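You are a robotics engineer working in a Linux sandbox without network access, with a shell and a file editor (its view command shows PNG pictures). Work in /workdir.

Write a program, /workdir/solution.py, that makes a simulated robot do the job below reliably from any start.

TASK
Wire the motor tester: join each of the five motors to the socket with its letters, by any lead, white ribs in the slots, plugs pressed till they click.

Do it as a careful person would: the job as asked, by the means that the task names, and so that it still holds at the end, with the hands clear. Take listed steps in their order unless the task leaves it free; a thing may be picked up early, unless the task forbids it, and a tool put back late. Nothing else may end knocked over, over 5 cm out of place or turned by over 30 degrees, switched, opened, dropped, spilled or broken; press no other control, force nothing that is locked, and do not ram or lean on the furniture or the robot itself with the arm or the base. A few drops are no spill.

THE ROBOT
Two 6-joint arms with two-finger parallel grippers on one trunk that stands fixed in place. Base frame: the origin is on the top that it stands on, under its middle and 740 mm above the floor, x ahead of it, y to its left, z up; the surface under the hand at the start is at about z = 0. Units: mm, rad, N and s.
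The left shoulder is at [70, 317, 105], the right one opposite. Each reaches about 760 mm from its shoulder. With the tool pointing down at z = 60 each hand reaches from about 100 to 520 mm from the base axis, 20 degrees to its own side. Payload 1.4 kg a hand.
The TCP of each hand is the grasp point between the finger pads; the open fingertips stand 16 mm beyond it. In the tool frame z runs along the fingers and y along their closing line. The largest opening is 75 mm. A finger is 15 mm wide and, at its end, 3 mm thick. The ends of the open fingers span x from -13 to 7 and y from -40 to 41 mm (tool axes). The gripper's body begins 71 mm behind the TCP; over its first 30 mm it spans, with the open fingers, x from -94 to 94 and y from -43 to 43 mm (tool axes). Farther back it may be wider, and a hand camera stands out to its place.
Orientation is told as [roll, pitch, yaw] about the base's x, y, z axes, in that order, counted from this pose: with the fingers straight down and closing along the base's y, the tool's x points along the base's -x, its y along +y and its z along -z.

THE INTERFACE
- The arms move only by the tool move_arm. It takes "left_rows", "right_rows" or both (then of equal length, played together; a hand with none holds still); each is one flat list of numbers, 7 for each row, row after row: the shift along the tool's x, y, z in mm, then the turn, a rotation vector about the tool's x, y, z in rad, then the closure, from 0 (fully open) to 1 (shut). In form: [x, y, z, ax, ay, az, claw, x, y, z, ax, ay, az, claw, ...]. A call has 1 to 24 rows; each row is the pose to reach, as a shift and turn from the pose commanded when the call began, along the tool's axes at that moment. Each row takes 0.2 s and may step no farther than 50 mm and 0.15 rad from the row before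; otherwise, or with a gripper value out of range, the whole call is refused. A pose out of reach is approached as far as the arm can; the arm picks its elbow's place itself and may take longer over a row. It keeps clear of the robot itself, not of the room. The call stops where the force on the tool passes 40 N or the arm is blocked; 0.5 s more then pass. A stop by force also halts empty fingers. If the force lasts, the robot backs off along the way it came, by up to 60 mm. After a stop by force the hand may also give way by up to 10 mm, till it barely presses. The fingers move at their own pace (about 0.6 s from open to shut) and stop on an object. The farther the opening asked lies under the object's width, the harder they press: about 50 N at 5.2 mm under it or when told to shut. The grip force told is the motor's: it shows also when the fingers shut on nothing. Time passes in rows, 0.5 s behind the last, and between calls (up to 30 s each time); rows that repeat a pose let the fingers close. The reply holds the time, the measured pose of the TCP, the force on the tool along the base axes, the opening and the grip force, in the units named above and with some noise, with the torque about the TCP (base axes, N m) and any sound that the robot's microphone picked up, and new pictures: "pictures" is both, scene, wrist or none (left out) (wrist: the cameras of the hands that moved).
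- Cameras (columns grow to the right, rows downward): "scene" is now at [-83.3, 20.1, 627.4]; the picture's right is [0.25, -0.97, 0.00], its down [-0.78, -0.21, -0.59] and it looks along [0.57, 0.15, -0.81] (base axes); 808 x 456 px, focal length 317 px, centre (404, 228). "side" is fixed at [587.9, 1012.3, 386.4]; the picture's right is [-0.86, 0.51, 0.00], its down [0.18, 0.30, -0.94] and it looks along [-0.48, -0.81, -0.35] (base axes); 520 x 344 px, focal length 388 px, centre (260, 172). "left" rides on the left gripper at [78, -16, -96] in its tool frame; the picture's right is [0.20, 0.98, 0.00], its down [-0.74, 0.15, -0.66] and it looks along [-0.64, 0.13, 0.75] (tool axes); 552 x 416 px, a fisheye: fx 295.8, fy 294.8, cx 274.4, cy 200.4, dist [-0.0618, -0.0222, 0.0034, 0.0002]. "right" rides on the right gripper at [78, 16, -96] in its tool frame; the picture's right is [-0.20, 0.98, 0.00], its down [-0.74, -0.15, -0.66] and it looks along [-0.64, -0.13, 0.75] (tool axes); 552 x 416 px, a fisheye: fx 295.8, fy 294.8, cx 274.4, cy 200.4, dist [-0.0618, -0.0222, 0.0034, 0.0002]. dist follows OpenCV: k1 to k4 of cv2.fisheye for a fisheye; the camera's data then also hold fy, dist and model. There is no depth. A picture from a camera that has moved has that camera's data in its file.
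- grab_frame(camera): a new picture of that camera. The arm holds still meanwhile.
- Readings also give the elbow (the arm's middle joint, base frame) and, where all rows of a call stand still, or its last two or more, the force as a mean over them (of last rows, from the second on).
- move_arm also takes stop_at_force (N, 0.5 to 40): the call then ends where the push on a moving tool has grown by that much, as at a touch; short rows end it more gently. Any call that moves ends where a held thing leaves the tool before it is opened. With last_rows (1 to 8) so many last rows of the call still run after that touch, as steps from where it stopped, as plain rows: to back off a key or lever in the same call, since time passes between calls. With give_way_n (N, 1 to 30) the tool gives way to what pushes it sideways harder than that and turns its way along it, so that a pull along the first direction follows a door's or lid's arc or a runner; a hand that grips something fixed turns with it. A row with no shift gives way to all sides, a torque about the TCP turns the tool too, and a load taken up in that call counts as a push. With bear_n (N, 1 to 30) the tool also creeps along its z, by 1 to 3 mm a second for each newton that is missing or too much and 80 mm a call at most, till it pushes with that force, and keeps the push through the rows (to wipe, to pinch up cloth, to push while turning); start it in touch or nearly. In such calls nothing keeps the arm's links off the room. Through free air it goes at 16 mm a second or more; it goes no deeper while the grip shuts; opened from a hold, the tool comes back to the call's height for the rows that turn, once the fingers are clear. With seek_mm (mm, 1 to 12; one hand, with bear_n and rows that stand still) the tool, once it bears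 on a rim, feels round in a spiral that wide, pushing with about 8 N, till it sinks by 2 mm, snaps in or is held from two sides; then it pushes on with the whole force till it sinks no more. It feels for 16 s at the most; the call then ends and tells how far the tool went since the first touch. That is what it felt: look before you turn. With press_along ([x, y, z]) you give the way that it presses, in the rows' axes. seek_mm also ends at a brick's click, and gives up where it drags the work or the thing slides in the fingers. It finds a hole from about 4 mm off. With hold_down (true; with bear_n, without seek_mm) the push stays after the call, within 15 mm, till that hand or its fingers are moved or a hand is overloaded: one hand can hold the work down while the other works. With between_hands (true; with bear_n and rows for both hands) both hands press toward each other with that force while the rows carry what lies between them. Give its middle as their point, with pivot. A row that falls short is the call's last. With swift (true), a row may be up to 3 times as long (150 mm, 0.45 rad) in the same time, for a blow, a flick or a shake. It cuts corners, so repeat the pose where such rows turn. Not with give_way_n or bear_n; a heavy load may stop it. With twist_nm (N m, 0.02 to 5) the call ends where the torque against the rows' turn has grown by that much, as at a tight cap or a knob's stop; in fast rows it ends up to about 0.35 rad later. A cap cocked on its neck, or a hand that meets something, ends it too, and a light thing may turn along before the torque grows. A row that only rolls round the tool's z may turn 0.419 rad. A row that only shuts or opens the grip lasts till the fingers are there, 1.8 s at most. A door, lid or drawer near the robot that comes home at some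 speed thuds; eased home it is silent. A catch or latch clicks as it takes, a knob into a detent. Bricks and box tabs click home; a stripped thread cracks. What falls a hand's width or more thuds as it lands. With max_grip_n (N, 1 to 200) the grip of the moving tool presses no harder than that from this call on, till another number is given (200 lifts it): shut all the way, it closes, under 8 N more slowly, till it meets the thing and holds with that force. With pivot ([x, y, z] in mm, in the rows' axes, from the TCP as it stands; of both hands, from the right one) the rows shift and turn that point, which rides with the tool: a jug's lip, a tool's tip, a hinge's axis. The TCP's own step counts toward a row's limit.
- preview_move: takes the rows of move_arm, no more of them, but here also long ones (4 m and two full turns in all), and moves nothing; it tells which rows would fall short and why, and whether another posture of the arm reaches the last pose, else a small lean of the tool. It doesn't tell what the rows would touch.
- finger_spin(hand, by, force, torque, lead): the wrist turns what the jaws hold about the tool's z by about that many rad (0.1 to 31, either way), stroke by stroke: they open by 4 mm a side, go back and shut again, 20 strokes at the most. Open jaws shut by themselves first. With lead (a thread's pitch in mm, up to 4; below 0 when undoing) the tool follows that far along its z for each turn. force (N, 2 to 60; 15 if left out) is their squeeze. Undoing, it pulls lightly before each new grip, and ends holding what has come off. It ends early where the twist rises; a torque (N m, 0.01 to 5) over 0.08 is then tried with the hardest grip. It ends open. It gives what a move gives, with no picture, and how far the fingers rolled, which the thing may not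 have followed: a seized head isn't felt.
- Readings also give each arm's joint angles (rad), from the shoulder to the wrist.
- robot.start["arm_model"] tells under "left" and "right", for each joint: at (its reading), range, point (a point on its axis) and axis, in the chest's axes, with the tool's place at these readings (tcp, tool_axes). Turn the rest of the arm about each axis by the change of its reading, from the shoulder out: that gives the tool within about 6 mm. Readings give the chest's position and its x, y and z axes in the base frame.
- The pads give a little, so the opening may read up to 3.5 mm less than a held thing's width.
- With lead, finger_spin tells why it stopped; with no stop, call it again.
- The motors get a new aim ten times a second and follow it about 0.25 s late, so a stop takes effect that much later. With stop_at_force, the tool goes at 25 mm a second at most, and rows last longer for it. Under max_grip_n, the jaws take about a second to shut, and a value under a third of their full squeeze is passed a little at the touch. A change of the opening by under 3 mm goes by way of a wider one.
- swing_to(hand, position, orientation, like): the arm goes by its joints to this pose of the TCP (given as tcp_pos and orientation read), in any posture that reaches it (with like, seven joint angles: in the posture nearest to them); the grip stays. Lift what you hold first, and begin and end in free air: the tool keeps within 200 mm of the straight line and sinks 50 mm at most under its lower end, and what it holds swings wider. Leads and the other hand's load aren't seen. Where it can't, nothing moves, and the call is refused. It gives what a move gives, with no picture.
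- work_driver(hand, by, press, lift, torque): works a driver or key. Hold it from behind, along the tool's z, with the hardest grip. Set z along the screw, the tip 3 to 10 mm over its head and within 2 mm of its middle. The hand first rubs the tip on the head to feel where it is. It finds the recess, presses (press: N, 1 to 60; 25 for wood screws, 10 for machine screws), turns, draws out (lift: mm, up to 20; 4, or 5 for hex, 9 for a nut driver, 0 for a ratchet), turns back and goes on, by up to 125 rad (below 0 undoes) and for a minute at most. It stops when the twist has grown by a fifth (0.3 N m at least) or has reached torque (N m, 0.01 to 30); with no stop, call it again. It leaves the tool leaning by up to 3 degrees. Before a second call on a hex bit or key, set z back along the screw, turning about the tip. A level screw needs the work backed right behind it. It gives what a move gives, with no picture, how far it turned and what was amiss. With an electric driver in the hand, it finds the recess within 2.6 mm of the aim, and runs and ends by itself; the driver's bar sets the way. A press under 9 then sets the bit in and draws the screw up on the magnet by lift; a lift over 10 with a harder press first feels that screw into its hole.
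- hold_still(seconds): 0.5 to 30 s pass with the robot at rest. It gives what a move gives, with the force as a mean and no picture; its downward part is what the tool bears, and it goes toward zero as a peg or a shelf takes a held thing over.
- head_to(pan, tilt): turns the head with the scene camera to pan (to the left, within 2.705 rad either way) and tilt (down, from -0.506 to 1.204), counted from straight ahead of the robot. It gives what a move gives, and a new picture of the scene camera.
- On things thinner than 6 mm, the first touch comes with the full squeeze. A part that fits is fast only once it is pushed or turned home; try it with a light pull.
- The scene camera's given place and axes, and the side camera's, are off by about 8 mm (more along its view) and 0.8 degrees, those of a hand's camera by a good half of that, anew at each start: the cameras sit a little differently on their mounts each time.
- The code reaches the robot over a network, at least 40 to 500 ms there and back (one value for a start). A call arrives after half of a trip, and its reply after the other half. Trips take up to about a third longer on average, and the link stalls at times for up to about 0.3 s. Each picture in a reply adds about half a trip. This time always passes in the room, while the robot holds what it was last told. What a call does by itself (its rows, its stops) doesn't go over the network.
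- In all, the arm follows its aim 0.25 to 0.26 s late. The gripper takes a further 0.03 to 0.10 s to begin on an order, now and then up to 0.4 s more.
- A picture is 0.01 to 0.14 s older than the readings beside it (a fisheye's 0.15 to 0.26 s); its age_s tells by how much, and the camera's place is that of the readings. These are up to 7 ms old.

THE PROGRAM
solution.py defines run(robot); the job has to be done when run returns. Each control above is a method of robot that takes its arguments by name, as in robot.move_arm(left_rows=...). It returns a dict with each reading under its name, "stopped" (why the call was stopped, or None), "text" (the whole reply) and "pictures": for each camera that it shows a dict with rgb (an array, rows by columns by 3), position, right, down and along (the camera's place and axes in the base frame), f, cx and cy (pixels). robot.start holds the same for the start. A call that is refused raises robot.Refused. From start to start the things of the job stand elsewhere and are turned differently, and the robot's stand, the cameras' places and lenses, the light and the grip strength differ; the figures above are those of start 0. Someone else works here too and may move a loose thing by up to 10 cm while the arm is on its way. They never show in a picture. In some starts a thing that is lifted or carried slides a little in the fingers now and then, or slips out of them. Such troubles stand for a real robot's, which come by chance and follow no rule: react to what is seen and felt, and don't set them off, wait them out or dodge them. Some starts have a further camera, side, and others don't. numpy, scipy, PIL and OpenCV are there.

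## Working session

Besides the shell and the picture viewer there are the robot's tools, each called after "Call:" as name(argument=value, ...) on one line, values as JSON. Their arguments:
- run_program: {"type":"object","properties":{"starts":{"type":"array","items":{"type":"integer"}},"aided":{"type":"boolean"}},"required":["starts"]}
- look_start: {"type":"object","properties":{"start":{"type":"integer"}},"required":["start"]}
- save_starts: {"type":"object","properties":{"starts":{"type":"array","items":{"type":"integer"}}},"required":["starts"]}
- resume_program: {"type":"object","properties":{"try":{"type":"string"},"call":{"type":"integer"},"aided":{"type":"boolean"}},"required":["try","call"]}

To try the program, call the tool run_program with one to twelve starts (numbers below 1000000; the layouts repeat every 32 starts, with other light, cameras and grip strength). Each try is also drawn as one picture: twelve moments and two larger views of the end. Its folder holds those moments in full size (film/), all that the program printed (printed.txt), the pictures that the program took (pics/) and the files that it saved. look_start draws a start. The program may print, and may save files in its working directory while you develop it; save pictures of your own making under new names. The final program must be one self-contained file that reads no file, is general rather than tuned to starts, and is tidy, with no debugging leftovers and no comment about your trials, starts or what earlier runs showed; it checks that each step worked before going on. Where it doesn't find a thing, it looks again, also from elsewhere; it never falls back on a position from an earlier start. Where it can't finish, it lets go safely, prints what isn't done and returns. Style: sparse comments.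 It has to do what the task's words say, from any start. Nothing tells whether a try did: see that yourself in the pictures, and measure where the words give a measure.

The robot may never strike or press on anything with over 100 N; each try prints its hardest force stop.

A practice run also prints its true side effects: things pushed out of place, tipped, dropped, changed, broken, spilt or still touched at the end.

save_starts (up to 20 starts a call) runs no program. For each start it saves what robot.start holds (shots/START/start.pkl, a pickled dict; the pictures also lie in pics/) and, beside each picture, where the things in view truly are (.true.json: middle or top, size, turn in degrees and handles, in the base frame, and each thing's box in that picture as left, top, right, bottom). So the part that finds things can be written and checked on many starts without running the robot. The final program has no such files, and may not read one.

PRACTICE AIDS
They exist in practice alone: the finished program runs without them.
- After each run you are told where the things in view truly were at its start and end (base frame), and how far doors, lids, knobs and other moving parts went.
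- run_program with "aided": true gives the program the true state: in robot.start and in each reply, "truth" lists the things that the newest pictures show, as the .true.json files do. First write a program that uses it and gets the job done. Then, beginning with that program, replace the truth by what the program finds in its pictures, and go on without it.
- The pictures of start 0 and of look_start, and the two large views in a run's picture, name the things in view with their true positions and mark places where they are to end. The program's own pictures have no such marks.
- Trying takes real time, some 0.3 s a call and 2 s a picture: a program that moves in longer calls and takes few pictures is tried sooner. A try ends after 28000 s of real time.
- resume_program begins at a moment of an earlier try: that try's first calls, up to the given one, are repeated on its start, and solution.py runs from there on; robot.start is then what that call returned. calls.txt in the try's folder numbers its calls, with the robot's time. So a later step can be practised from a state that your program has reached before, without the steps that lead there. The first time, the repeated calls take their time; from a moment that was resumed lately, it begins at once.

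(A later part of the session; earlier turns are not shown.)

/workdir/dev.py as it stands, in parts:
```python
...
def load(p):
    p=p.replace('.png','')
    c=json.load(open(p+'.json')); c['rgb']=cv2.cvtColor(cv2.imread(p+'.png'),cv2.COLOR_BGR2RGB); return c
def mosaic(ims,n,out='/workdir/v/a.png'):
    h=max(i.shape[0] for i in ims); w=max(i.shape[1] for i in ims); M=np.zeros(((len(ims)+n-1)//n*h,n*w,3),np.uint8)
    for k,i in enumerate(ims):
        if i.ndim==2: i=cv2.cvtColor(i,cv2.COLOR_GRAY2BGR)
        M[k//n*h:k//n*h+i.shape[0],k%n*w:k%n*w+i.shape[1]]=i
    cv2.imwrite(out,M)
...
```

```bash
cd /workdir && grep -v '   fix' runs/023_start0/log.txt | awk '/== red/{f=1} f' | sed 's/  */ /g' | awk '/^ snap/{printf " #%s", $2; next} {printf "\n%s", substr($0,1,200)}' | sed -n '131,330p' | grep -v '^ miss'
```

```text
 pivot 0.32 [ -86.1 -151.6 40.3] [0. 1. 0.] goal 0 [-20. 24.]
 wall [-1.1 1.2 -1.1] [0.3 0.4 0.1] <[-198. -134. 9.] y-152 t70> <[ -94. -143. 24.] y180 t1>
 held [-10. 0.6 28.9] -4 0 0.84 w 15.8 4.1 <[-188. -148. 13.] y-145 t52> <[ -96. -149. 70.] y-180 t1> #110
 held [-10.4 1. 29.4] -4 0 0.84 w 15.0 46.9 <[ -53. -184. 15.] y-33 t47> <[ -74. -105. 75.] y-91 t2> #111
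 held [-10.7 1. 30.8] -2 0 0.84 w 15.0 46.8 <[ -53. -184. 15.] y-39 t51> <[ -67. -103. 64.] y-90 t2> #112
 held [-10.4 0.9 30.2] -3 0 0.85 w 15.0 46.3 <[ -53. -184. 15.] y-39 t51> <[ -67. -103. 65.] y-90 t0> #113
 pressed snap [ 3.6 2. -14.2] [0.1, -0.6, 14.5] <[ -53. -184. 14.] y-47 t56> <[ -62. -102. 48.] y-90 t1>
== yellow ('motor', 2) 0 t 805.4
 plug [ -48.1 -181.9 15.5] nose [-0.7 -0.3 -0.6] rib [-0.3 -0.7 0.7] 0.86 <[ -54. -184. 14.] y-46 t54> <[ -62. -102. 48.] y-90 t1> #114
 plug [ -47.2 -181.8 15.6] nose [-0.7 -0.3 -0.7] rib [-0.3 -0.7 0.7] 0.84 <[ -54. -184. 14.] y-46 t54> <[ -62. -102. 48.] y-90 t1> #115
 grasp 0.83 35 0 True
 near [ -47.8 -180.9 8.4] [-0.7 -0.4 -0.6] [-0.3 -0.7 0.7] 0.84 gap -6.6 <[ -54. -185. 13.] y-46 t57> <[ -62. -102. 48.] y-90 t1> #116
 near [ -47. -181.1 6.6] [-0.8 -0.4 -0.4] [-0.1 -0.6 0.8] 0.87 gap -6.3 <[ -53. -185. 12.] y-48 t66> <[ -62. -102. 48.] y-90 t1> #117
== yellow ('motor', 2) 1 t 879.0
 plug [ 24.4 -50.8 12.1] nose [ 0.4 0.9 -0. ] rib [-0.9 0.4 -0. ] 0.77 <[ 19. -53. 14.] y-129 t90> <[ -62. -102. 48.] y-90 t1> #118
 plug [ 25.4 -50.6 14. ] nose [0.4 0.9 0.1] rib [-0.9 0.4 -0. ] 0.8 <[ 19. -53. 14.] y-129 t90> <[ -62. -102. 48.] y-90 t1> #119
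 grasp 2.41 70 3 True
 near [ 28.8 -51.7 11.1] [0.6 0.8 0.1] [-0.8 0.5 0.3] 0.73 gap -2.9 <[ 23. -56. 16.] y144 t90> <[ -62. -102. 49.] y-91 t2> #120
 near [ 29.5 -55.5 8.3] [ 0.5 0.9 -0. ] [-0.8 0.5 0.3] 0.6 gap -5.0 <[ 24. -58. 15.] y150 t92> <[ -62. -102. 49.] y-91 t2> #121
== yellow ('motor', 2) 2 t 910.4
 plug [ 29.3 -56.1 8.5] nose [0.5 0.9 0. ] rib [-0.2 0.1 1. ] 0.66 <[ 23. -59. 14.] y149 t90> <[ -64. -101. 50.] y-90 t9> #122
 plug [ 29.8 -53.6 1.5] nose [0.5 0.8 0.1] rib [-0.3 0.1 1. ] 0.7 <[ 23. -59. 14.] y149 t90> <[ -64. -101. 50.] y-90 t9> #123
== yellow ('motor', 2) 3 t 926.6
 plug [ 28.5 -56.1 11.8] nose [0.5 0.9 0. ] rib [-0.2 0.1 1. ] 0.71 <[ 23. -59. 14.] y149 t90> <[ -64. -101. 50.] y-90 t9> #124
 plug [ 29.7 -54.1 3.3] nose [0.5 0.8 0.1] rib [-0.3 0. 1. ] 0.7 <[ 23. -59. 14.] y149 t90> <[ -64. -101. 50.] y-90 t9> #125
== yellow ('motor', 2) 4 t 941.1
 plug [ 29.7 -56.1 7.3] nose [0.5 0.9 0. ] rib [-0.2 0.1 1. ] 0.66 <[ 23. -59. 14.] y149 t90> <[ -64. -101. 50.] y-90 t9> #126
 plug [ 29.9 -53.4 0.2] nose [0.5 0.8 0.1] rib [-0.2 0.1 1. ] 0.7 <[ 23. -59. 14.] y149 t90> <[ -64. -101. 50.] y-90 t9> #127
== yellow ('motor', 2) 5 t 955.7
 plug [ 28.5 -56.5 12. ] nose [ 0.5 0.8 -0.1] rib [-0.2 0.2 1. ] 0.71 <[ 23. -59. 14.] y149 t90> <[ -64. -101. 50.] y-90 t9> #128
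 plug [ 29.6 -54. 1.4] nose [0.5 0.8 0.1] rib [-0.3 0.1 1. ] 0.7 <[ 23. -59. 14.] y149 t90> <[ -64. -101. 50.] y-90 t9> #129
== yellow ('motor', 2) 6 t 969.9
 plug [ 30.3 -56.3 7.1] nose [0.5 0.9 0. ] rib [-0.2 0.1 1. ] 0.67 <[ 23. -59. 14.] y149 t90> <[ -64. -101. 50.] y-90 t9> #130
 plug [ 30.1 -54.2 1.7] nose [0.5 0.8 0.1] rib [-0.3 0. 1. ] 0.69 <[ 23. -59. 14.] y149 t90> <[ -64. -101. 50.] y-90 t9> #131
== blue ('motor', 1) 0 t 983.5
 plug [ 25. 232.2 7. ] nose [-0. -1. -0.1] rib [ 0. -0.1 1. ] 0.84 <[-26. 231. 6.] y0 t90> <[ 18. 231. 6.] y0 t90> #132
 plug [-19.3 232.1 8.3] nose [ 0. -1. 0.] rib [0.2 0. 1. ] 0.81 <[-26. 231. 6.] y0 t90> <[ 18. 231. 6.] y0 t90> #133
 grasp 1.15 65 0 True
 near [ 24.3 233.3 1. ] [-0. -1. -0.1] [ 0. -0.1 1. ] 0.86 gap -6.0 <[-26. 231. 6.] y0 t90> <[ 18. 231. 6.] y0 t90> #134
 near [ 24. 233.4 1.5] [-0. -1. -0.1] [ 0.1 -0.1 1. ] 0.86 gap -5.6 <[-26. 231. 6.] y0 t90> <[ 18. 231. 6.] y0 t90> #135
 down [-1. -0.5 -1. ] [11.8 -0.1 16.1] [-1.1, -0.6, 0.2]
 held [ 9.6 0.8 18.6] 64 0 0.89 w 15.6 5.4 <[-26. 231. 6.] y0 t90> <[ 19. 233. 47.] y0 t89> #136
 pivot 0.67 [-47.2 150.6 42. ] [ 0. -1. 0.] goal 2 [-4. 24.]
 wall [-1.4 -0.7 -1.1] [-0.3 0.1 -0.1] <[ -7. 186. 10.] y87 t90> <[-56. 139. 24.] y0 t2>
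 held [-8.5 0.7 30.6] -2 0 0.81 w 15.8 4.5 <[ -2. 187. 12.] y56 t73> <[-56. 145. 69.] y0 t2> #137
 held [-9.1 1. 31.9] 2 0 0.77 w 14.8 46.0 <[ 19. 183. 14.] y-126 t52> <[35. 66. 96.] y-89 t2> #138
 held [-9.1 0.8 31.5] 0 0 0.69 w 14.8 45.4 <[ 19. 183. 14.] y-126 t52> <[43. 67. 85.] y-90 t1> #139
 pressed [-0.7 0.5 -6.7] [-0.4, -0.3, 26.1] <[ 19. 183. 14.] y-126 t52> <[45. 67. 78.] y-90 t0>
 held [-10. 1.3 33. ] 0 0 0.65 w 14.8 46.1 <[ 19. 183. 14.] y-125 t52> <[37. 65. 94.] y-90 t1> #140
 held [-10.9 1.4 34.7] 1 0 0.7 w 14.8 45.6 <[ 19. 183. 14.] y-125 t52> <[41. 66. 87.] y-90 t1> #141
 pressed [-0.3 -0.1 -8.9] [-0.7, -0.5, 24.7] <[ 19. 182. 14.] y-125 t52> <[43. 66. 78.] y-90 t0>
 held [-11.5 1.7 36.3] 2 0 0.64 w 14.8 45.2 <[ 19. 183. 14.] y-125 t53> <[35. 65. 98.] y-90 t0> #142
 held [-11.7 1.7 36.4] 2 0 0.69 w 14.8 45.6 <[ 19. 183. 14.] y-125 t52> <[39. 65. 91.] y-90 t1> #143
 pressed [ 0.7 -0.7 -9.4] [-2.1, 0.5, 21.2] <[ 19. 182. 14.] y-125 t52> <[42. 67. 78.] y-90 t2>
 held [-10.3 1.7 33.8] 0 0 0.69 w 14.8 45.8 <[ 19. 183. 14.] y-125 t53> <[32. 65. 98.] y-90 t1> #144
 held [-11.3 1.5 35.6] 1 0 0.71 w 14.8 45.7 <[ 19. 183. 14.] y-125 t52> <[41. 65. 87.] y-90 t1> #145
 held [-11.9 1.7 36.8] 1 0 0.68 w 14.8 45.3 <[ 19. 183. 14.] y-125 t52> <[41. 65. 88.] y-90 t0> #146
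 pressed [ -0.5 -0. -10.2] [-1.7, 0.0, 19.7] <[ 19. 182. 14.] y-125 t52> <[41. 66. 78.] y-90 t1>
 lay [-50.1 236.5 42.6] [-0.5 0.8 -0.4]
== blue ('motor', 1) 1 t 1068.0
 plug [-42.5 205.7 15. ] nose [ 0.5 0.6 -0.7] rib [0.2 0.7 0.7] 0.83 <[ 3. 187. 9.] y152 t72> <[-49. 204. 13.] y147 t58> #147
 plug [ 8.7 189.3 11.9] nose [ 0.5 0.8 -0.5] rib [0.1 0.5 0.9] 0.83 <[ 3. 187. 9.] y152 t72> <[-49. 204. 13.] y147 t58> #148
 plug [-43.5 205.7 14.7] nose [ 0.6 0.6 -0.6] rib [0.1 0.7 0.7] 0.83 <[ 3. 187. 9.] y152 t72> <[-49. 204. 13.] y147 t58> #149
 plug [ 16.2 189.2 -6.1] nose [ 0.5 0.8 -0.4] rib [-0. 0.4 0.9] 0.79 <[ 3. 187. 9.] y152 t72> <[-49. 204. 13.] y147 t58> #150
 grasp 5.48 -35 2 False
 near [-39.9 213.3 2.5] [ 0.5 0.6 -0.6] [0.1 0.6 0.8] 0.64 gap -11.7 <[ 3. 187. 9.] y152 t72> <[-49. 204. 13.] y147 t58> #151
 near [-40.4 211.1 7.1] [ 0.5 0.6 -0.6] [0.1 0.6 0.8] 0.51 gap -6.9 <[ 3. 187. 9.] y152 t72> <[-49. 204. 13.] y147 t58> #152
 down [-0.4 -0.6 0.7] [-8.2 -0. 20. ] [2.1, 0.9, 0.6]
 held [-8.2 -0. 20. ] -35 2 0.0 w 15.8 6.0 <[ 3. 187. 9.] y152 t72> <[-50. 203. 52.] y144 t56> #153
== blue ('motor', 1) 2 t 1099.8
 plug [ 10. 188.3 11.3] nose [ 0.4 0.8 -0.4] rib [0.1 0.4 0.9] 0.83 <[ 3. 187. 9.] y152 t72> <[-51. 189. 13.] y144 t59> #154
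 plug [-43.9 190.3 15.1] nose [ 0.6 0.5 -0.6] rib [0.1 0.7 0.7] 0.83 <[ 3. 187. 9.] y152 t72> <[-51. 189. 13.] y144 t59> #155
 plug [ 8.4 188.4 11. ] nose [ 0.5 0.8 -0.4] rib [0.1 0.4 0.9] 0.85 <[ 3. 187. 9.] y152 t72> <[-51. 189. 13.] y144 t59> #156
 plug [-44.8 190.2 15.8] nose [ 0.5 0.5 -0.7] rib [0.1 0.7 0.6] 0.83 <[ 3. 187. 9.] y152 t72> <[-51. 189. 13.] y144 t59> #157
 grasp 5.55 -30 2 False
 near [-46.1 192.6 7.7] [ 0.5 0.5 -0.7] [0.2 0.8 0.6] 0.71 gap -8.1 <[ 3. 187. 9.] y152 t72> <[-51. 189. 13.] y144 t59> #158
 near [-46.5 193.6 8.4] [ 0.5 0.5 -0.7] [0.1 0.7 0.6] 0.57 gap -7.4 <[ 3. 187. 9.] y152 t72> <[-51. 189. 13.] y144 t59> #159
 down [-0.4 0.7 -0.1] [-7. 0. 20.5] [2.1, 0.6, 0.6]
== blue ('motor', 1) 3 t 1127.8
 plug [-40.4 181.7 15.2] nose [ 0.6 0.5 -0.6] rib [0.1 0.7 0.7] 0.85 <[ 2. 188. 9.] y156 t73> <[-47. 180. 13.] y144 t58> #160
 plug [ 7.8 189.3 11.1] nose [ 0.4 0.8 -0.4] rib [0.1 0.4 0.9] 0.83 <[ 2. 188. 9.] y156 t73> <[-47. 180. 13.] y144 t58> #161
 grasp 5.6 -45 2 False
 near [ 8.9 194.4 1.8] [ 0.4 0.9 -0.3] [0.1 0.3 0.9] 0.79 gap -8.0 <[ 2. 188. 9.] y156 t73> <[-47. 180. 13.] y144 t58> #162
 near [ 8.5 195.2 3.3] [ 0.3 0.9 -0.3] [0.1 0.3 0.9] 0.71 gap -5.9 <[ 2. 188. 9.] y156 t73> <[-47. 180. 13.] y144 t58> #163
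== blue ('motor', 1) 4 t 1141.7
 plug [-40.1 181.6 15.4] nose [ 0.6 0.5 -0.7] rib [0.2 0.7 0.7] 0.85 <[ 2. 188. 9.] y156 t73> <[-47. 180. 13.] y144 t58> #164
 plug [ 8.1 189. 11. ] nose [ 0.4 0.8 -0.4] rib [0.1 0.4 0.9] 0.85 <[ 2. 188. 9.] y156 t73> <[-47. 180. 13.] y144 t58> #165
 grasp 5.64 -45 2 False
 near [ 9.1 194.5 2. ] [ 0.4 0.9 -0.3] [0.1 0.3 0.9] 0.78 gap -7.8 <[ 2. 188. 9.] y156 t73> <[-47. 180. 13.] y144 t58> #166
 near [ 8.5 194.4 4. ] [ 0.3 0.9 -0.3] [0.1 0.3 0.9] 0.71 gap -5.4 <[ 2. 188. 9.] y156 t73> <[-47. 180. 13.] y144 t58> #167
 down [-1.5 -0.9 0.9] [-9.9 0.1 19.9] [-2.9, -0.5, 3.3]
 held [-12.3 -0.3 23.2] -43 2 0.66 w 15.8 6.2 <[ 0. 188. 49.] y162 t76> <[-48. 181. 13.] y147 t60> #168
 lay [ 34.8 206.5 27.8] [ 0.7 -0.6 -0.4]
== blue ('motor', 1) 5 t 1166.7
 plug [ 26.8 209.4 9.4] nose [-0. 0.9 -0.3] rib [0. 0.3 0.9] 0.85 <[ 20. 208. 8.] y-178 t74> <[-69. 171. 16.] y159 t57> #169
 plug [-63.5 172.8 16. ] nose [ 0.3 0.7 -0.6] rib [0. 0.7 0.7] 0.88 <[ 20. 208. 8.] y-178 t74> <[-69. 171. 16.] y159 t57> #170
 grasp 1.97 70 0 True
 near [ 25.8 208. 1.3] [-0. 0.9 -0.3] [0. 0.4 0.9] 0.87 gap -8.4 <[ 20. 208. 8.] y-178 t74> <[-69. 171. 16.] y159 t57> #171
 near [ 25.1 209. 1. ] [-0. 0.9 -0.4] [0. 0.4 0.9] 0.88 gap -9.0 <[ 20. 208. 8.] y-178 t74> <[-69. 171. 16.] y159 t57> #172
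 down [21.8 4.1 10.7] [13. -0. 13.6] [2.8, -1.8, 4.7]
 stalled 22.4
== blue ('motor', 1) 6 t 1197.6
 plug [-63.1 172.9 15.8] nose [ 0.4 0.7 -0.6] rib [0. 0.7 0.7] 0.86 <[ 20. 208. 8.] y-178 t74> <[-69. 171. 16.] y159 t57> #173
 plug [ 32.4 215.7 -7.5] nose [-0. 1. -0.3] rib [-0.1 0.3 1. ] 0.75 <[ 20. 208. 8.] y-178 t74> <[-69. 171. 16.] y159 t57> #174
== blue ('box', 0) 0 t 1211.7
 plug [ 27. 208.6 9.7] nose [-0. 0.9 -0.3] rib [0. 0.3 0.9] 0.84 <[ 20. 208. 8.] y-178 t74> <[-69. 171. 16.] y159 t57> #175
 plug [-63.5 172.3 15.9] nose [ 0.3 0.7 -0.6] rib [0. 0.7 0.8] 0.88 <[ 20. 208. 8.] y-178 t74> <[-69. 171. 16.] y159 t57> #176
 grasp 1.91 70 0 True
 near [ 27.8 208.2 1.4] [-0. 0.9 -0.3] [0. 0.3 0.9] 0.87 gap -8.1 <[ 20. 208. 8.] y-178 t74> <[-69. 171. 16.] y159 t57> #177
 near [ 26. 209.7 1.8] [-0. 0.9 -0.4] [0. 0.4 0.9] 0.87 gap -7.9 <[ 20. 208. 8.] y-178 t74> <[-69. 171. 16.] y159 t57> #178
 down [16.1 -2.2 34.4] [13. -0. 13.6] [-1.6, -1.8, 23.8]
== blue ('box', 0) 1 t 1235.3
 plug [-63.2 172.9 16. ] nose [ 0.3 0.7 -0.6] rib [0. 0.7 0.7] 0.86 <[ 20. 208. 8.] y-178 t74> <[-69. 171. 16.] y159 t57> #179
 plug [ 35.8 219.8 -15.8] nose [-0.1 1. -0.2] rib [-0.1 0.2 1. ] 0.75 <[ 20. 208. 8.] y-178 t74> <[-69. 171. 16.] y159 t57> #180
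== blue ('box', 0) 2 t 1249.1
 plug [ 26.7 208.6 9.4] nose [-0. 0.9 -0.3] rib [0. 0.3 0.9] 0.85 <[ 20. 208. 8.] y-178 t74> <[-69. 171. 16.] y159 t57> #181
 plug [-63.8 172.3 15.9] nose [ 0.3 0.7 -0.6] rib [0. 0.7 0.8] 0.88 <[ 20. 208. 8.] y-178 t74> <[-69. 171. 16.] y159 t57> #182
 grasp 1.96 70 0 True
 near [ 27.8 208.3 2.4] [-0. 0.9 -0.3] [0. 0.3 0.9] 0.85 gap -6.9 <[ 20. 208. 8.] y-178 t74> <[-69. 171. 16.] y159 t57> #183
 near [ 26.3 208.8 0.9] [-0. 0.9 -0.4] [0. 0.4 0.9] 0.88 gap -8.7 <[ 20. 208. 8.] y-178 t74> <[-69. 171. 16.] y159 t57> #184
 down [17.5 -2.2 33.3] [13. 0. 13.6] [-4.1, -3.2, 21.8]
== blue ('box', 0) 3 t 1273.3
 plug [-63.2 172.7 15.9] nose [ 0.3 0.7 -0.6] rib [0. 0.7 0.7] 0.86 <[ 20. 208. 8.] y-178 t74> <[-69. 171. 16.] y159 t57> #185
 plug [ 33.5 216.9 -10.2] nose [-0. 1. -0.3] rib [-0.1 0.3 1. ] 0.74 <[ 20. 208. 8.] y-178 t74> <[-69. 171. 16.] y159 t57> #186
== blue ('box', 0) 4 t 1287.4
 plug [ 26.8 208.7 9.5] nose [-0. 0.9 -0.3] rib [0. 0.3 0.9] 0.84 <[ 20. 208. 8.] y-178 t74> <[-69. 171. 16.] y159 t57> #187
 plug [-63.6 172.3 15.9] nose [ 0.3 0.7 -0.6] rib [0. 0.7 0.8] 0.88 <[ 20. 208. 8.] y-178 t74> <[-69. 171. 16.] y159 t57> #188
 grasp 1.94 70 0 True
 near [ 27.4 208.1 1.7] [-0. 0.9 -0.4] [0. 0.4 0.9] 0.87 gap -7.9 <[ 20. 208. 8.] y-178 t74> <[-69. 171. 16.] y159 t57> #189
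 near [ 25.6 209.3 1.6] [-0. 0.9 -0.4] [0. 0.4 0.9] 0.87 gap -8.4 <[ 20. 208. 8.] y-178 t74> <[-69. 171. 16.] y159 t57> #190
 down [20.4 -0.7 32.4] [13. 0. 13.6] [-5.1, -3.2, 20.9]
== blue ('box', 0) 5 t 1310.7
 plug [-63.1 172.8 16. ] nose [ 0.3 0.7 -0.6] rib [0. 0.7 0.7] 0.85 <[ 20. 208. 8.] y-178 t74> <[-69. 171. 16.] y159 t57> #191
 plug [ 32.2 215.9 -7.6] nose [-0. 1. -0.3] rib [-0.1 0.3 1. ] 0.75 <[ 20. 208. 8.] y-178 t74> <[-69. 171. 16.] y159 t57> #192
== blue ('box', 0) 6 t 1324.5
 plug [ 26.5 208.7 9.4] nose [-0. 0.9 -0.3] rib [0. 0.3 0.9] 0.85 <[ 20. 208. 8.] y-178 t74> <[-69. 171. 16.] y159 t57> #193
 plug [-64. 172.3 15.6] nose [ 0.3 0.7 -0.6] rib [0. 0.7 0.8] 0.88 <[ 20. 208. 8.] y-178 t74> <[-69. 171. 16.] y159 t57> #194
 grasp 1.96 70 0 True
 near [ 27.4 208. 1.8] [-0. 0.9 -0.3] [0. 0.3 0.9] 0.85 gap -7.7 <[ 20. 208. 8.] y-178 t74> <[-69. 171. 16.] y159 t57> #195
 near [ 25.1 208.4 0.2] [-0. 0.9 -0.3] [0. 0.3 0.9] 0.88 gap -8.9 <[ 20. 208. 8.] y-178 t74> <[-69. 171. 16.] y159 t57> #196
 down [2.7 2.3 5. ] [13. 0. 13.6] [0.0, 1.5, 6.0]
 held [ 4.3 1.2 24.2] 69 0 0.86 w 15.8 5.0 <[ 17. 203. 40.] y-179 t72> <[-68. 173. 16.] y164 t54> #197
 pivot 0.38 [-46.8 144.3 44.6] [ 0. -1. 0.] goal 0 [-20. 16.]
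== orange ('box', 3) 0 t 1362.2
 plug [ 82.5 -250.2 6.8] nose [ 0.1 1. -0. ] rib [0.1 0. 1. ] 0.77 <[ 32. -248. 6.] y172 t90> <[ 76. -254. 6.] y172 t90> #198
 plug [ 40.1 -244.2 7.9] nose [ 0.1 1. -0.2] rib [0.1 0.2 1. ] 0.59 <[ 32. -248. 6.] y172 t90> <[ 76. -254. 6.] y172 t90> #199
 grasp 1.6 85 0 True
 near [ 83.3 -254.3 -2.6] [ 0.1 1. -0. ] [0. 0. 1.] 0.7 gap -9.3 <[ 32. -248. 6.] y172 t90> <[ 76. -254. 6.] y172 t90> #200
 near [ 82. -255.7 -3.3] [ 0.1 1. -0. ] [0. 0. 1.] 0.76 gap -10.0 <[ 32. -248. 6.] y172 t90> <[ 76. -254. 6.] y172 t90> #201
 down [-1.3 -0.2 -2.1] [14.4 0.1 11.8] [3.5, -2.6, -0.1]
 held [10.4 0.8 16.8] 87 0 0.74 w 15.7 6.0 <[ 32. -248. 6.] y172 t90> <[ 75. -253. 45.] y173 t88> #202
 pivot 1.48 [ -48.8 -153.6 36.8] [0. 1. 0.] goal 0 [-20. 24.]
 wall [-2.5 1. -1.6] [ 0.7 0.3 -0.1] <[ 20. -218. 8.] y108 t90> <[ -59. -143. 28.] y-180 t1>
 held [-10.7 1.4 27. ] -7 0 0.75 w 15.8 4.4 <[ 22. -218. 9.] y176 t80> <[ -59. -149. 75.] y-180 t1> #203
 held [-11.3 1.4 28.4] -6 0 0.73 w 14.9 46.6 <[ 45. -198. 14.] y2 t38> <[-71. -55. 73.] y-91 t4> #204
 held [-11.9 1. 29.6] -5 0 0.73 w 14.9 47.1 <[ 45. -198. 14.] y1 t38> <[-65. -52. 62.] y-90 t4> #205
 held [-12.3 1.4 30.3] -5 0 0.69 w 14.9 46.5 <[ 45. -198. 14.] y1 t38> <[-66. -52. 65.] y-90 t2> #206
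 pressed popsnap [ 3.9 1.4 -14.3] [1.5, -0.5, 15.5] <[ 44. -199. 15.] y-3 t39> <[-62. -52. 48.] y-90 t1>
== orange ('motor', 4) 0 t 1411.2
 plug [ 48.9 -196.5 15.8] nose [ 0. -0.6 -0.8] rib [-0. -0.8 0.6] 0.82 <[ 44. -199. 15.] y-3 t39> <[-62. -52. 48.] y-90 t1> #207
 plug [ 49.2 -196.2 15.5] nose [ 0. -0.6 -0.8] rib [-0. -0.8 0.6] 0.84 <[ 44. -199. 15.] y-3 t39> <[-62. -52. 48.] y-90 t1> #208
 grasp 5.12 -20 2 False
 near [ 51.1 -197.6 10.7] [ 0.1 -0.6 -0.8] [-0.1 -0.8 0.6] 0.58 gap -5.0 <[ 44. -199. 15.] y-3 t39> <[-62. -52. 48.] y-90 t1> #209
 near [ 51.4 -204.6 8. ] [-0. -0.7 -0.7] [-0.1 -0.7 0.7] 0.36 gap -6.3 <[ 43. -199. 15.] y-4 t38> <[-62. -52. 48.] y-90 t1> #210
== orange ('motor', 4) 1 t 1430.0
 plug [ 49. -196.6 15.7] nose [ 0. -0.6 -0.8] rib [-0.1 -0.8 0.6] 0.82 <[ 43. -199. 15.] y-4 t39> <[-62. -52. 48.] y-90 t1> #211
 plug [ 47.9 -197.7 15.7] nose [ 0. -0.6 -0.8] rib [-0.1 -0.8 0.6] 0.84 <[ 43. -199. 15.] y-4 t39> <[-62. -52. 48.] y-90 t1> #212
 grasp 1.29 30 0 True
 near [ 49.2 -196.4 7.7] [-0. -0.5 -0.8] [-0.1 -0.8 0.5] 0.82 gap -8.2 <[ 43. -199. 15.] y-4 t39> <[-62. -52. 48.] y-90 t1> #213
 near [ 45.3 -202.9 8.4] [-0.1 -0.6 -0.8] [-0.1 -0.8 0.6] 0.86 gap -7.4 <[ 40. -205. 14.] y-4 t39> <[-62. -52. 48.] y-90 t1> #214
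 down [0.3 0.6 1. ] [ 5. -0. 20.5] [-3.7, 0.8, -0.5]
 held [ 8.6 -0.4 17. ] 91 0 0.55 w 15.6 6.0 <[ 37. -214. 50.] y-7 t43> <[-62. -52. 48.] y-90 t1> #215
 pivot 1.57 [ -67.6 -151.9 35.6] [0. 1. 0.] goal 2 [-4. 24.]
== orange ('motor', 4) 2 t 1469.7
 plug [ -68.2 -145.9 18.8] nose [-0.8 0.1 -0.6] rib [-0.6 -0.3 0.7] 0.76 <[ -75. -148. 19.] y-86 t57> <[-62. -52. 48.] y-90 t1> #216
 plug [ -69.1 -147.6 18.8] nose [-0.8 0.1 -0.6] rib [-0.6 -0.3 0.7] 0.71 <[ -75. -148. 19.] y-86 t57> <[-62. -52. 48.] y-90 t1> #217
== orange ('motor', 4) 3 t 1491.0
 plug [ -68.2 -145.9 18.6] nose [-0.8 0.1 -0.6] rib [-0.6 -0.3 0.7] 0.77 <[ -75. -148. 19.] y-86 t57> <[-62. -52. 48.] y-90 t1> #218
 plug [ -69.3 -147.2 18.7] nose [-0.8 0.1 -0.6] rib [-0.6 -0.3 0.7] 0.71 <[ -75. -148. 19.] y-86 t57> <[-62. -52. 48.] y-90 t1> #219
== orange ('motor', 4) 4 t 1510.7
 plug [ -68.4 -145.5 18.6] nose [-0.8 0.1 -0.6] rib [-0.6 -0.3 0.7] 0.75 <[ -75. -148. 19.] y-86 t57> <[-62. -52. 48.] y-90 t1> #220
 plug [ -69.1 -147.4 18.7] nose [-0.8 0.1 -0.6] rib [-0.6 -0.3 0.7] 0.72 <[ -75. -148. 19.] y-86 t57> <[-62. -52. 48.] y-90 t1> #221
== orange ('motor', 4) 5 t 1530.0
 plug [ -68. -145.8 18.7] nose [-0.8 0.1 -0.6] rib [-0.6 -0.3 0.7] 0.77 <[ -75. -148. 19.] y-86 t57> <[-62. -52. 48.] y-90 t1> #222
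 plug [ -69.2 -147. 18.7] nose [-0.8 0.1 -0.6] rib [-0.6 -0.3 0.7] 0.71 <[ -75. -148. 19.] y-86 t57> <[-62. -52. 48.] y-90 t1> #223
== orange ('motor', 4) 6 t 1549.2
 plug [ -68.3 -146.3 18.7] nose [-0.8 0.1 -0.6] rib [-0.6 -0.3 0.7] 0.76 <[ -75. -148. 19.] y-86 t57> <[-62. -52. 48.] y-90 t1> #224
 plug [ -68.7 -147.4 18.6] nose [-0.8 0.1 -0.6] rib [-0.6 -0.3 0.7] 0.71 <[ -75. -148. 19.] y-86 t57> <[-62. -52. 48.] y-90 t1> #225
```

```bash
cd /workdir && cat > snaps.py <<'E'
import sys,glob,cv2,numpy as np
run=glob.glob(f'runs/{sys.argv[1]}*')[0]; ids=[]
for p in sys.argv[2].split(','):
    a=p.split('-'); ids+=list(range(int(a[0]),int(a[-1])+1))
ims=[cv2.imread(f'{run}/snap{i:03d}.jpg') for i in ids]; n=int(sys.argv[3]) if len(sys.argv)>3 else 7
h,w=ims[0].shape[:2]; M=np.zeros(((len(ims)+n-1)//n*h,n*w,3),np.uint8)
for k,i in enumerate(ims): M[k//n*h:k//n*h+h,k%n*w:k%n*w+w]=i
cv2.imwrite('v/a.png',M)
E
python snaps.py 023 0-7,46-53,56-64,80-82,104,132-139,197,200-204 ; ls runs/023_start0/pics | wc -l; ls runs/023_start0/pics | head; head -30 runs/023_start0/calls.txt | cut -c1-200; ls -l --time-style=full-iso -d runs/* | awk '{print $7,$9}' | cut -c1-8,19-
```

```text
504
000_left.json
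000_left.png
000_right.json
000_right.png
000_scene.json
000_scene.png
000_side.json
000_side.png
002_left.json
002_left.png
1 1.2 s swing_to
2 4.3 s move_arm
3 7.2 s move_arm
4 10.0 s move_arm
5 15.6 s move_arm
6 19.1 s move_arm
7 25.6 s move_arm
8 29.6 s move_arm
9 31.7 s move_arm
10 33.2 s move_arm
11 35.2 s move_arm
12 36.9 s move_arm
13 42.5 s move_arm
14 47.5 s move_arm
15 48.4 s swing_to
16 49.7 s move_arm
17 51.4 s move_arm
18 56.6 s move_arm
19 62.0 s move_arm
20 67.4 s move_arm
21 69.0 s move_arm
22 70.7 s move_arm
23 73.3 s move_arm
24 78.7 s move_arm
25 83.9 s move_arm
26 85.5 s move_arm
27 87.3 s move_arm
28 89.9 s move_arm
29 95.2 s move_arm
30 100.8 s move_arm
20:01:56 runs/002_start1
20:09:27 runs/004_start0
20:18:16 runs/005_start0
20:28:26 runs/006_start0
21:13:23 runs/007_start0
21:53:53 runs/008_start0
21:58:56 runs/009_start0
21:58:38 runs/009_start1
21:58:32 runs/009_start10
21:58:28 runs/009_start2
21:58:27 runs/009_start4
21:59:00 runs/009_start6
22:00:34 runs/010_start4
22:15:12 runs/011_start2
22:18:14 runs/012_start0
22:21:39 runs/013_start0
22:26:02 runs/014_start0
22:30:31 runs/015_start0
22:33:04 runs/016_start0
22:40:12 runs/017_start0
23:04:29 runs/018_start0
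23:07:24 runs/019_start0
23:12:08 runs/020_start0
23:18:45 runs/021_start0
23:22:08 runs/022_start0
00:39:31 runs/023_start0
```

View /workdir/v/a.png

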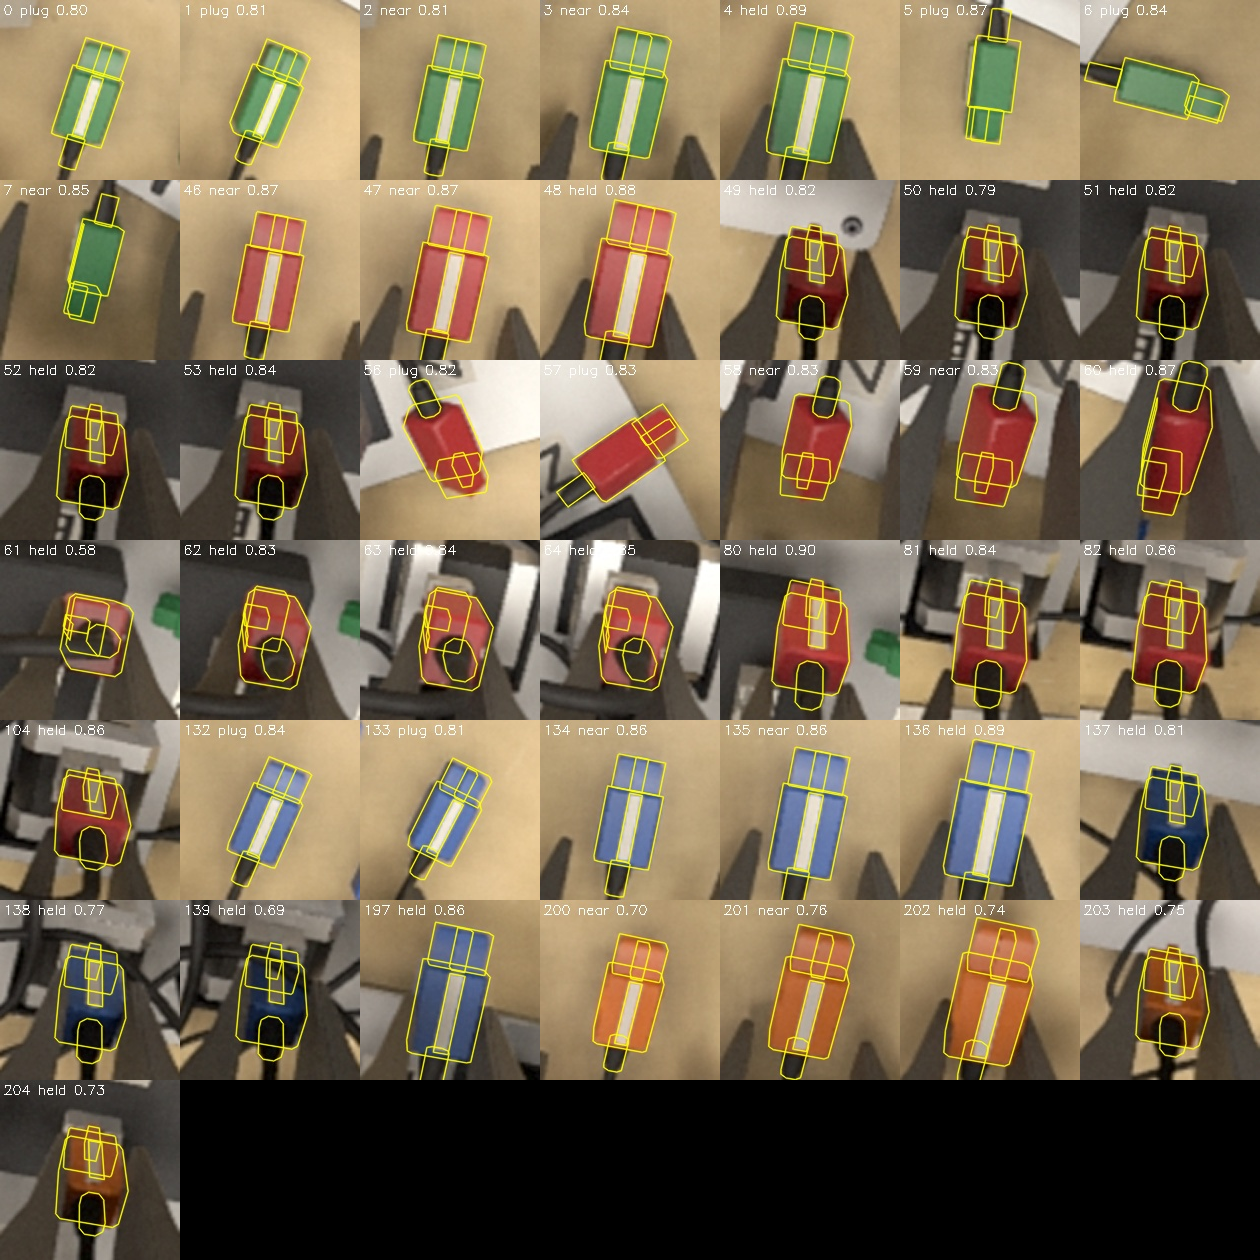

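```bash
cd /workdir; python - <<'E'
from dev import *
ims=[cv2.resize(cv2.imread(f'runs/023_start0/pics/{i:03d}_left.png'),None,fx=1.15,fy=1.15) for i in (2,3,4,6)]
mosaic(ims,2)
print(json.load(open('runs/023_start0/pics/002_left.json')).keys())
E
```

```text
[ WARN:0@0.516] global loadsave.cpp:275 findDecoder imread_('runs/023_start0/pics/004_left.png'): can't open/read file: check file path/integrity
Traceback (most recent call last):
  File "<stdin>", line 2, in <module>
cv2.error: OpenCV(4.12.0) /io/opencv/modules/imgproc/src/resize.cpp:4208: error: (-215:Assertion failed) !ssize.empty() in function 'resize'
```

View /workdir/v/a.png

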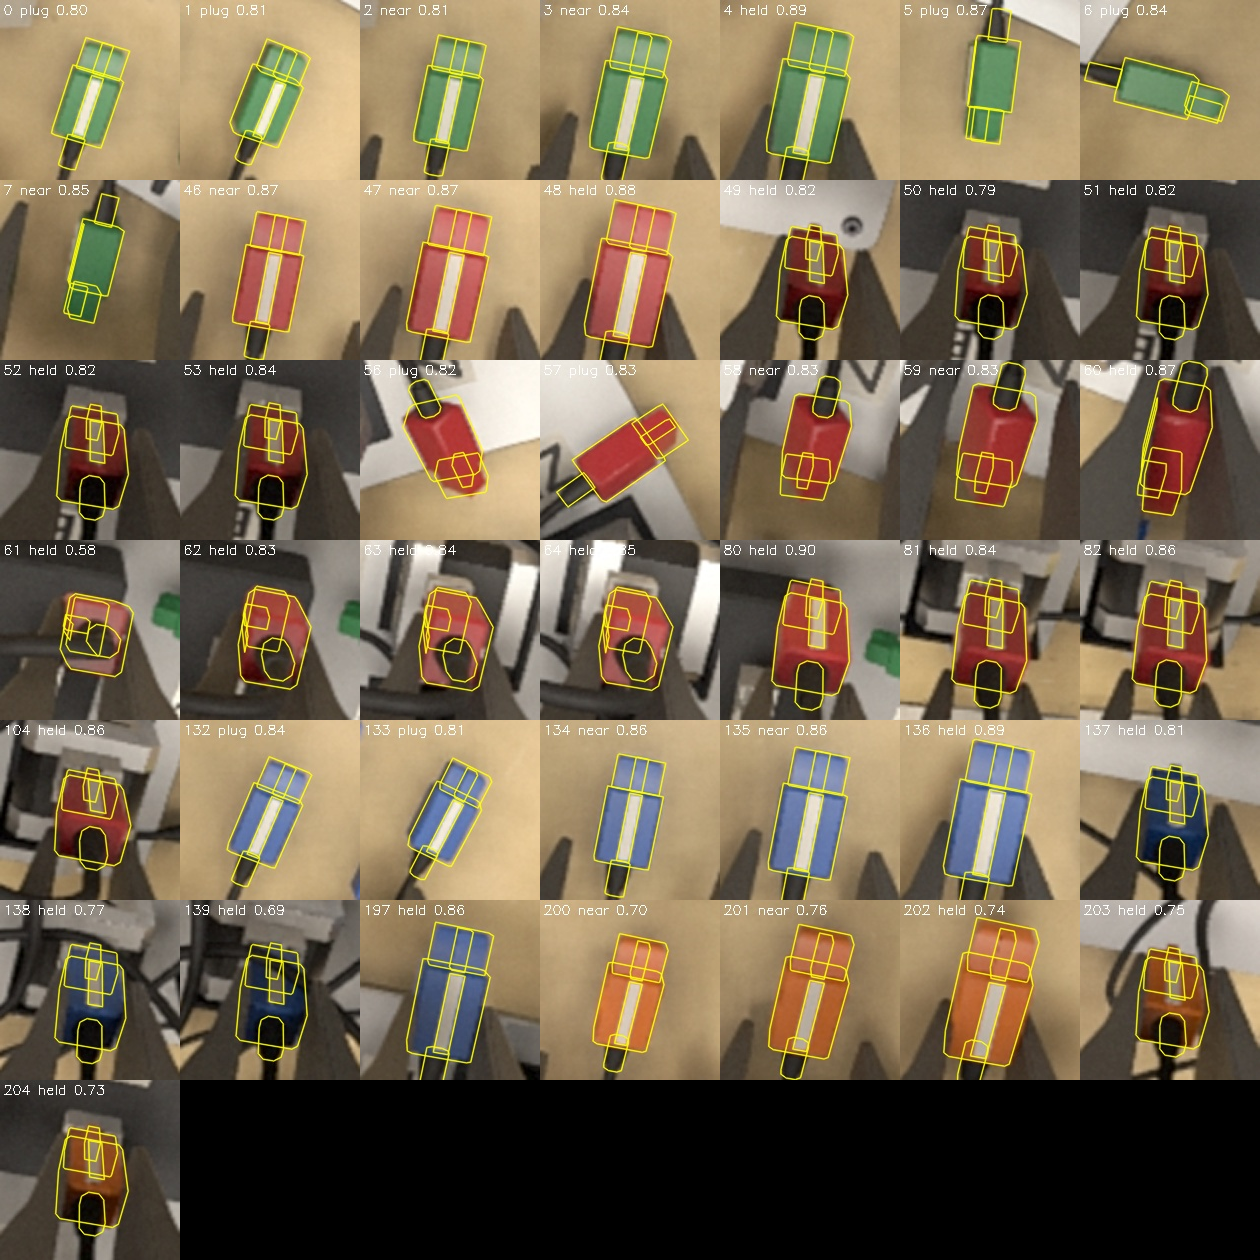

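```bash
cd /workdir && python - <<'E'
from dev import *
fs=sorted(glob.glob('runs/023_start0/pics/*_left.png')); print(fs[:8])
ims=[cv2.resize(cv2.imread(f),None,fx=1.15,fy=1.15) for f in (fs[1],fs[2],fs[3],fs[5])]
mosaic(ims,2)
print(json.load(open(fs[1].replace('.png','.json'))).keys())
E
```

```text
['runs/023_start0/pics/000_left.png', 'runs/023_start0/pics/002_left.png', 'runs/023_start0/pics/003_left.png', 'runs/023_start0/pics/005_left.png', 'runs/023_start0/pics/006_left.png', 'runs/023_start0/pics/008_left.png', 'runs/023_start0/pics/009_left.png', 'runs/023_start0/pics/011_left.png']
dict_keys(['position', 'right', 'down', 'along', 'f', 'cx', 'cy', 'fy', 'dist', 'model', 'age_s'])
```

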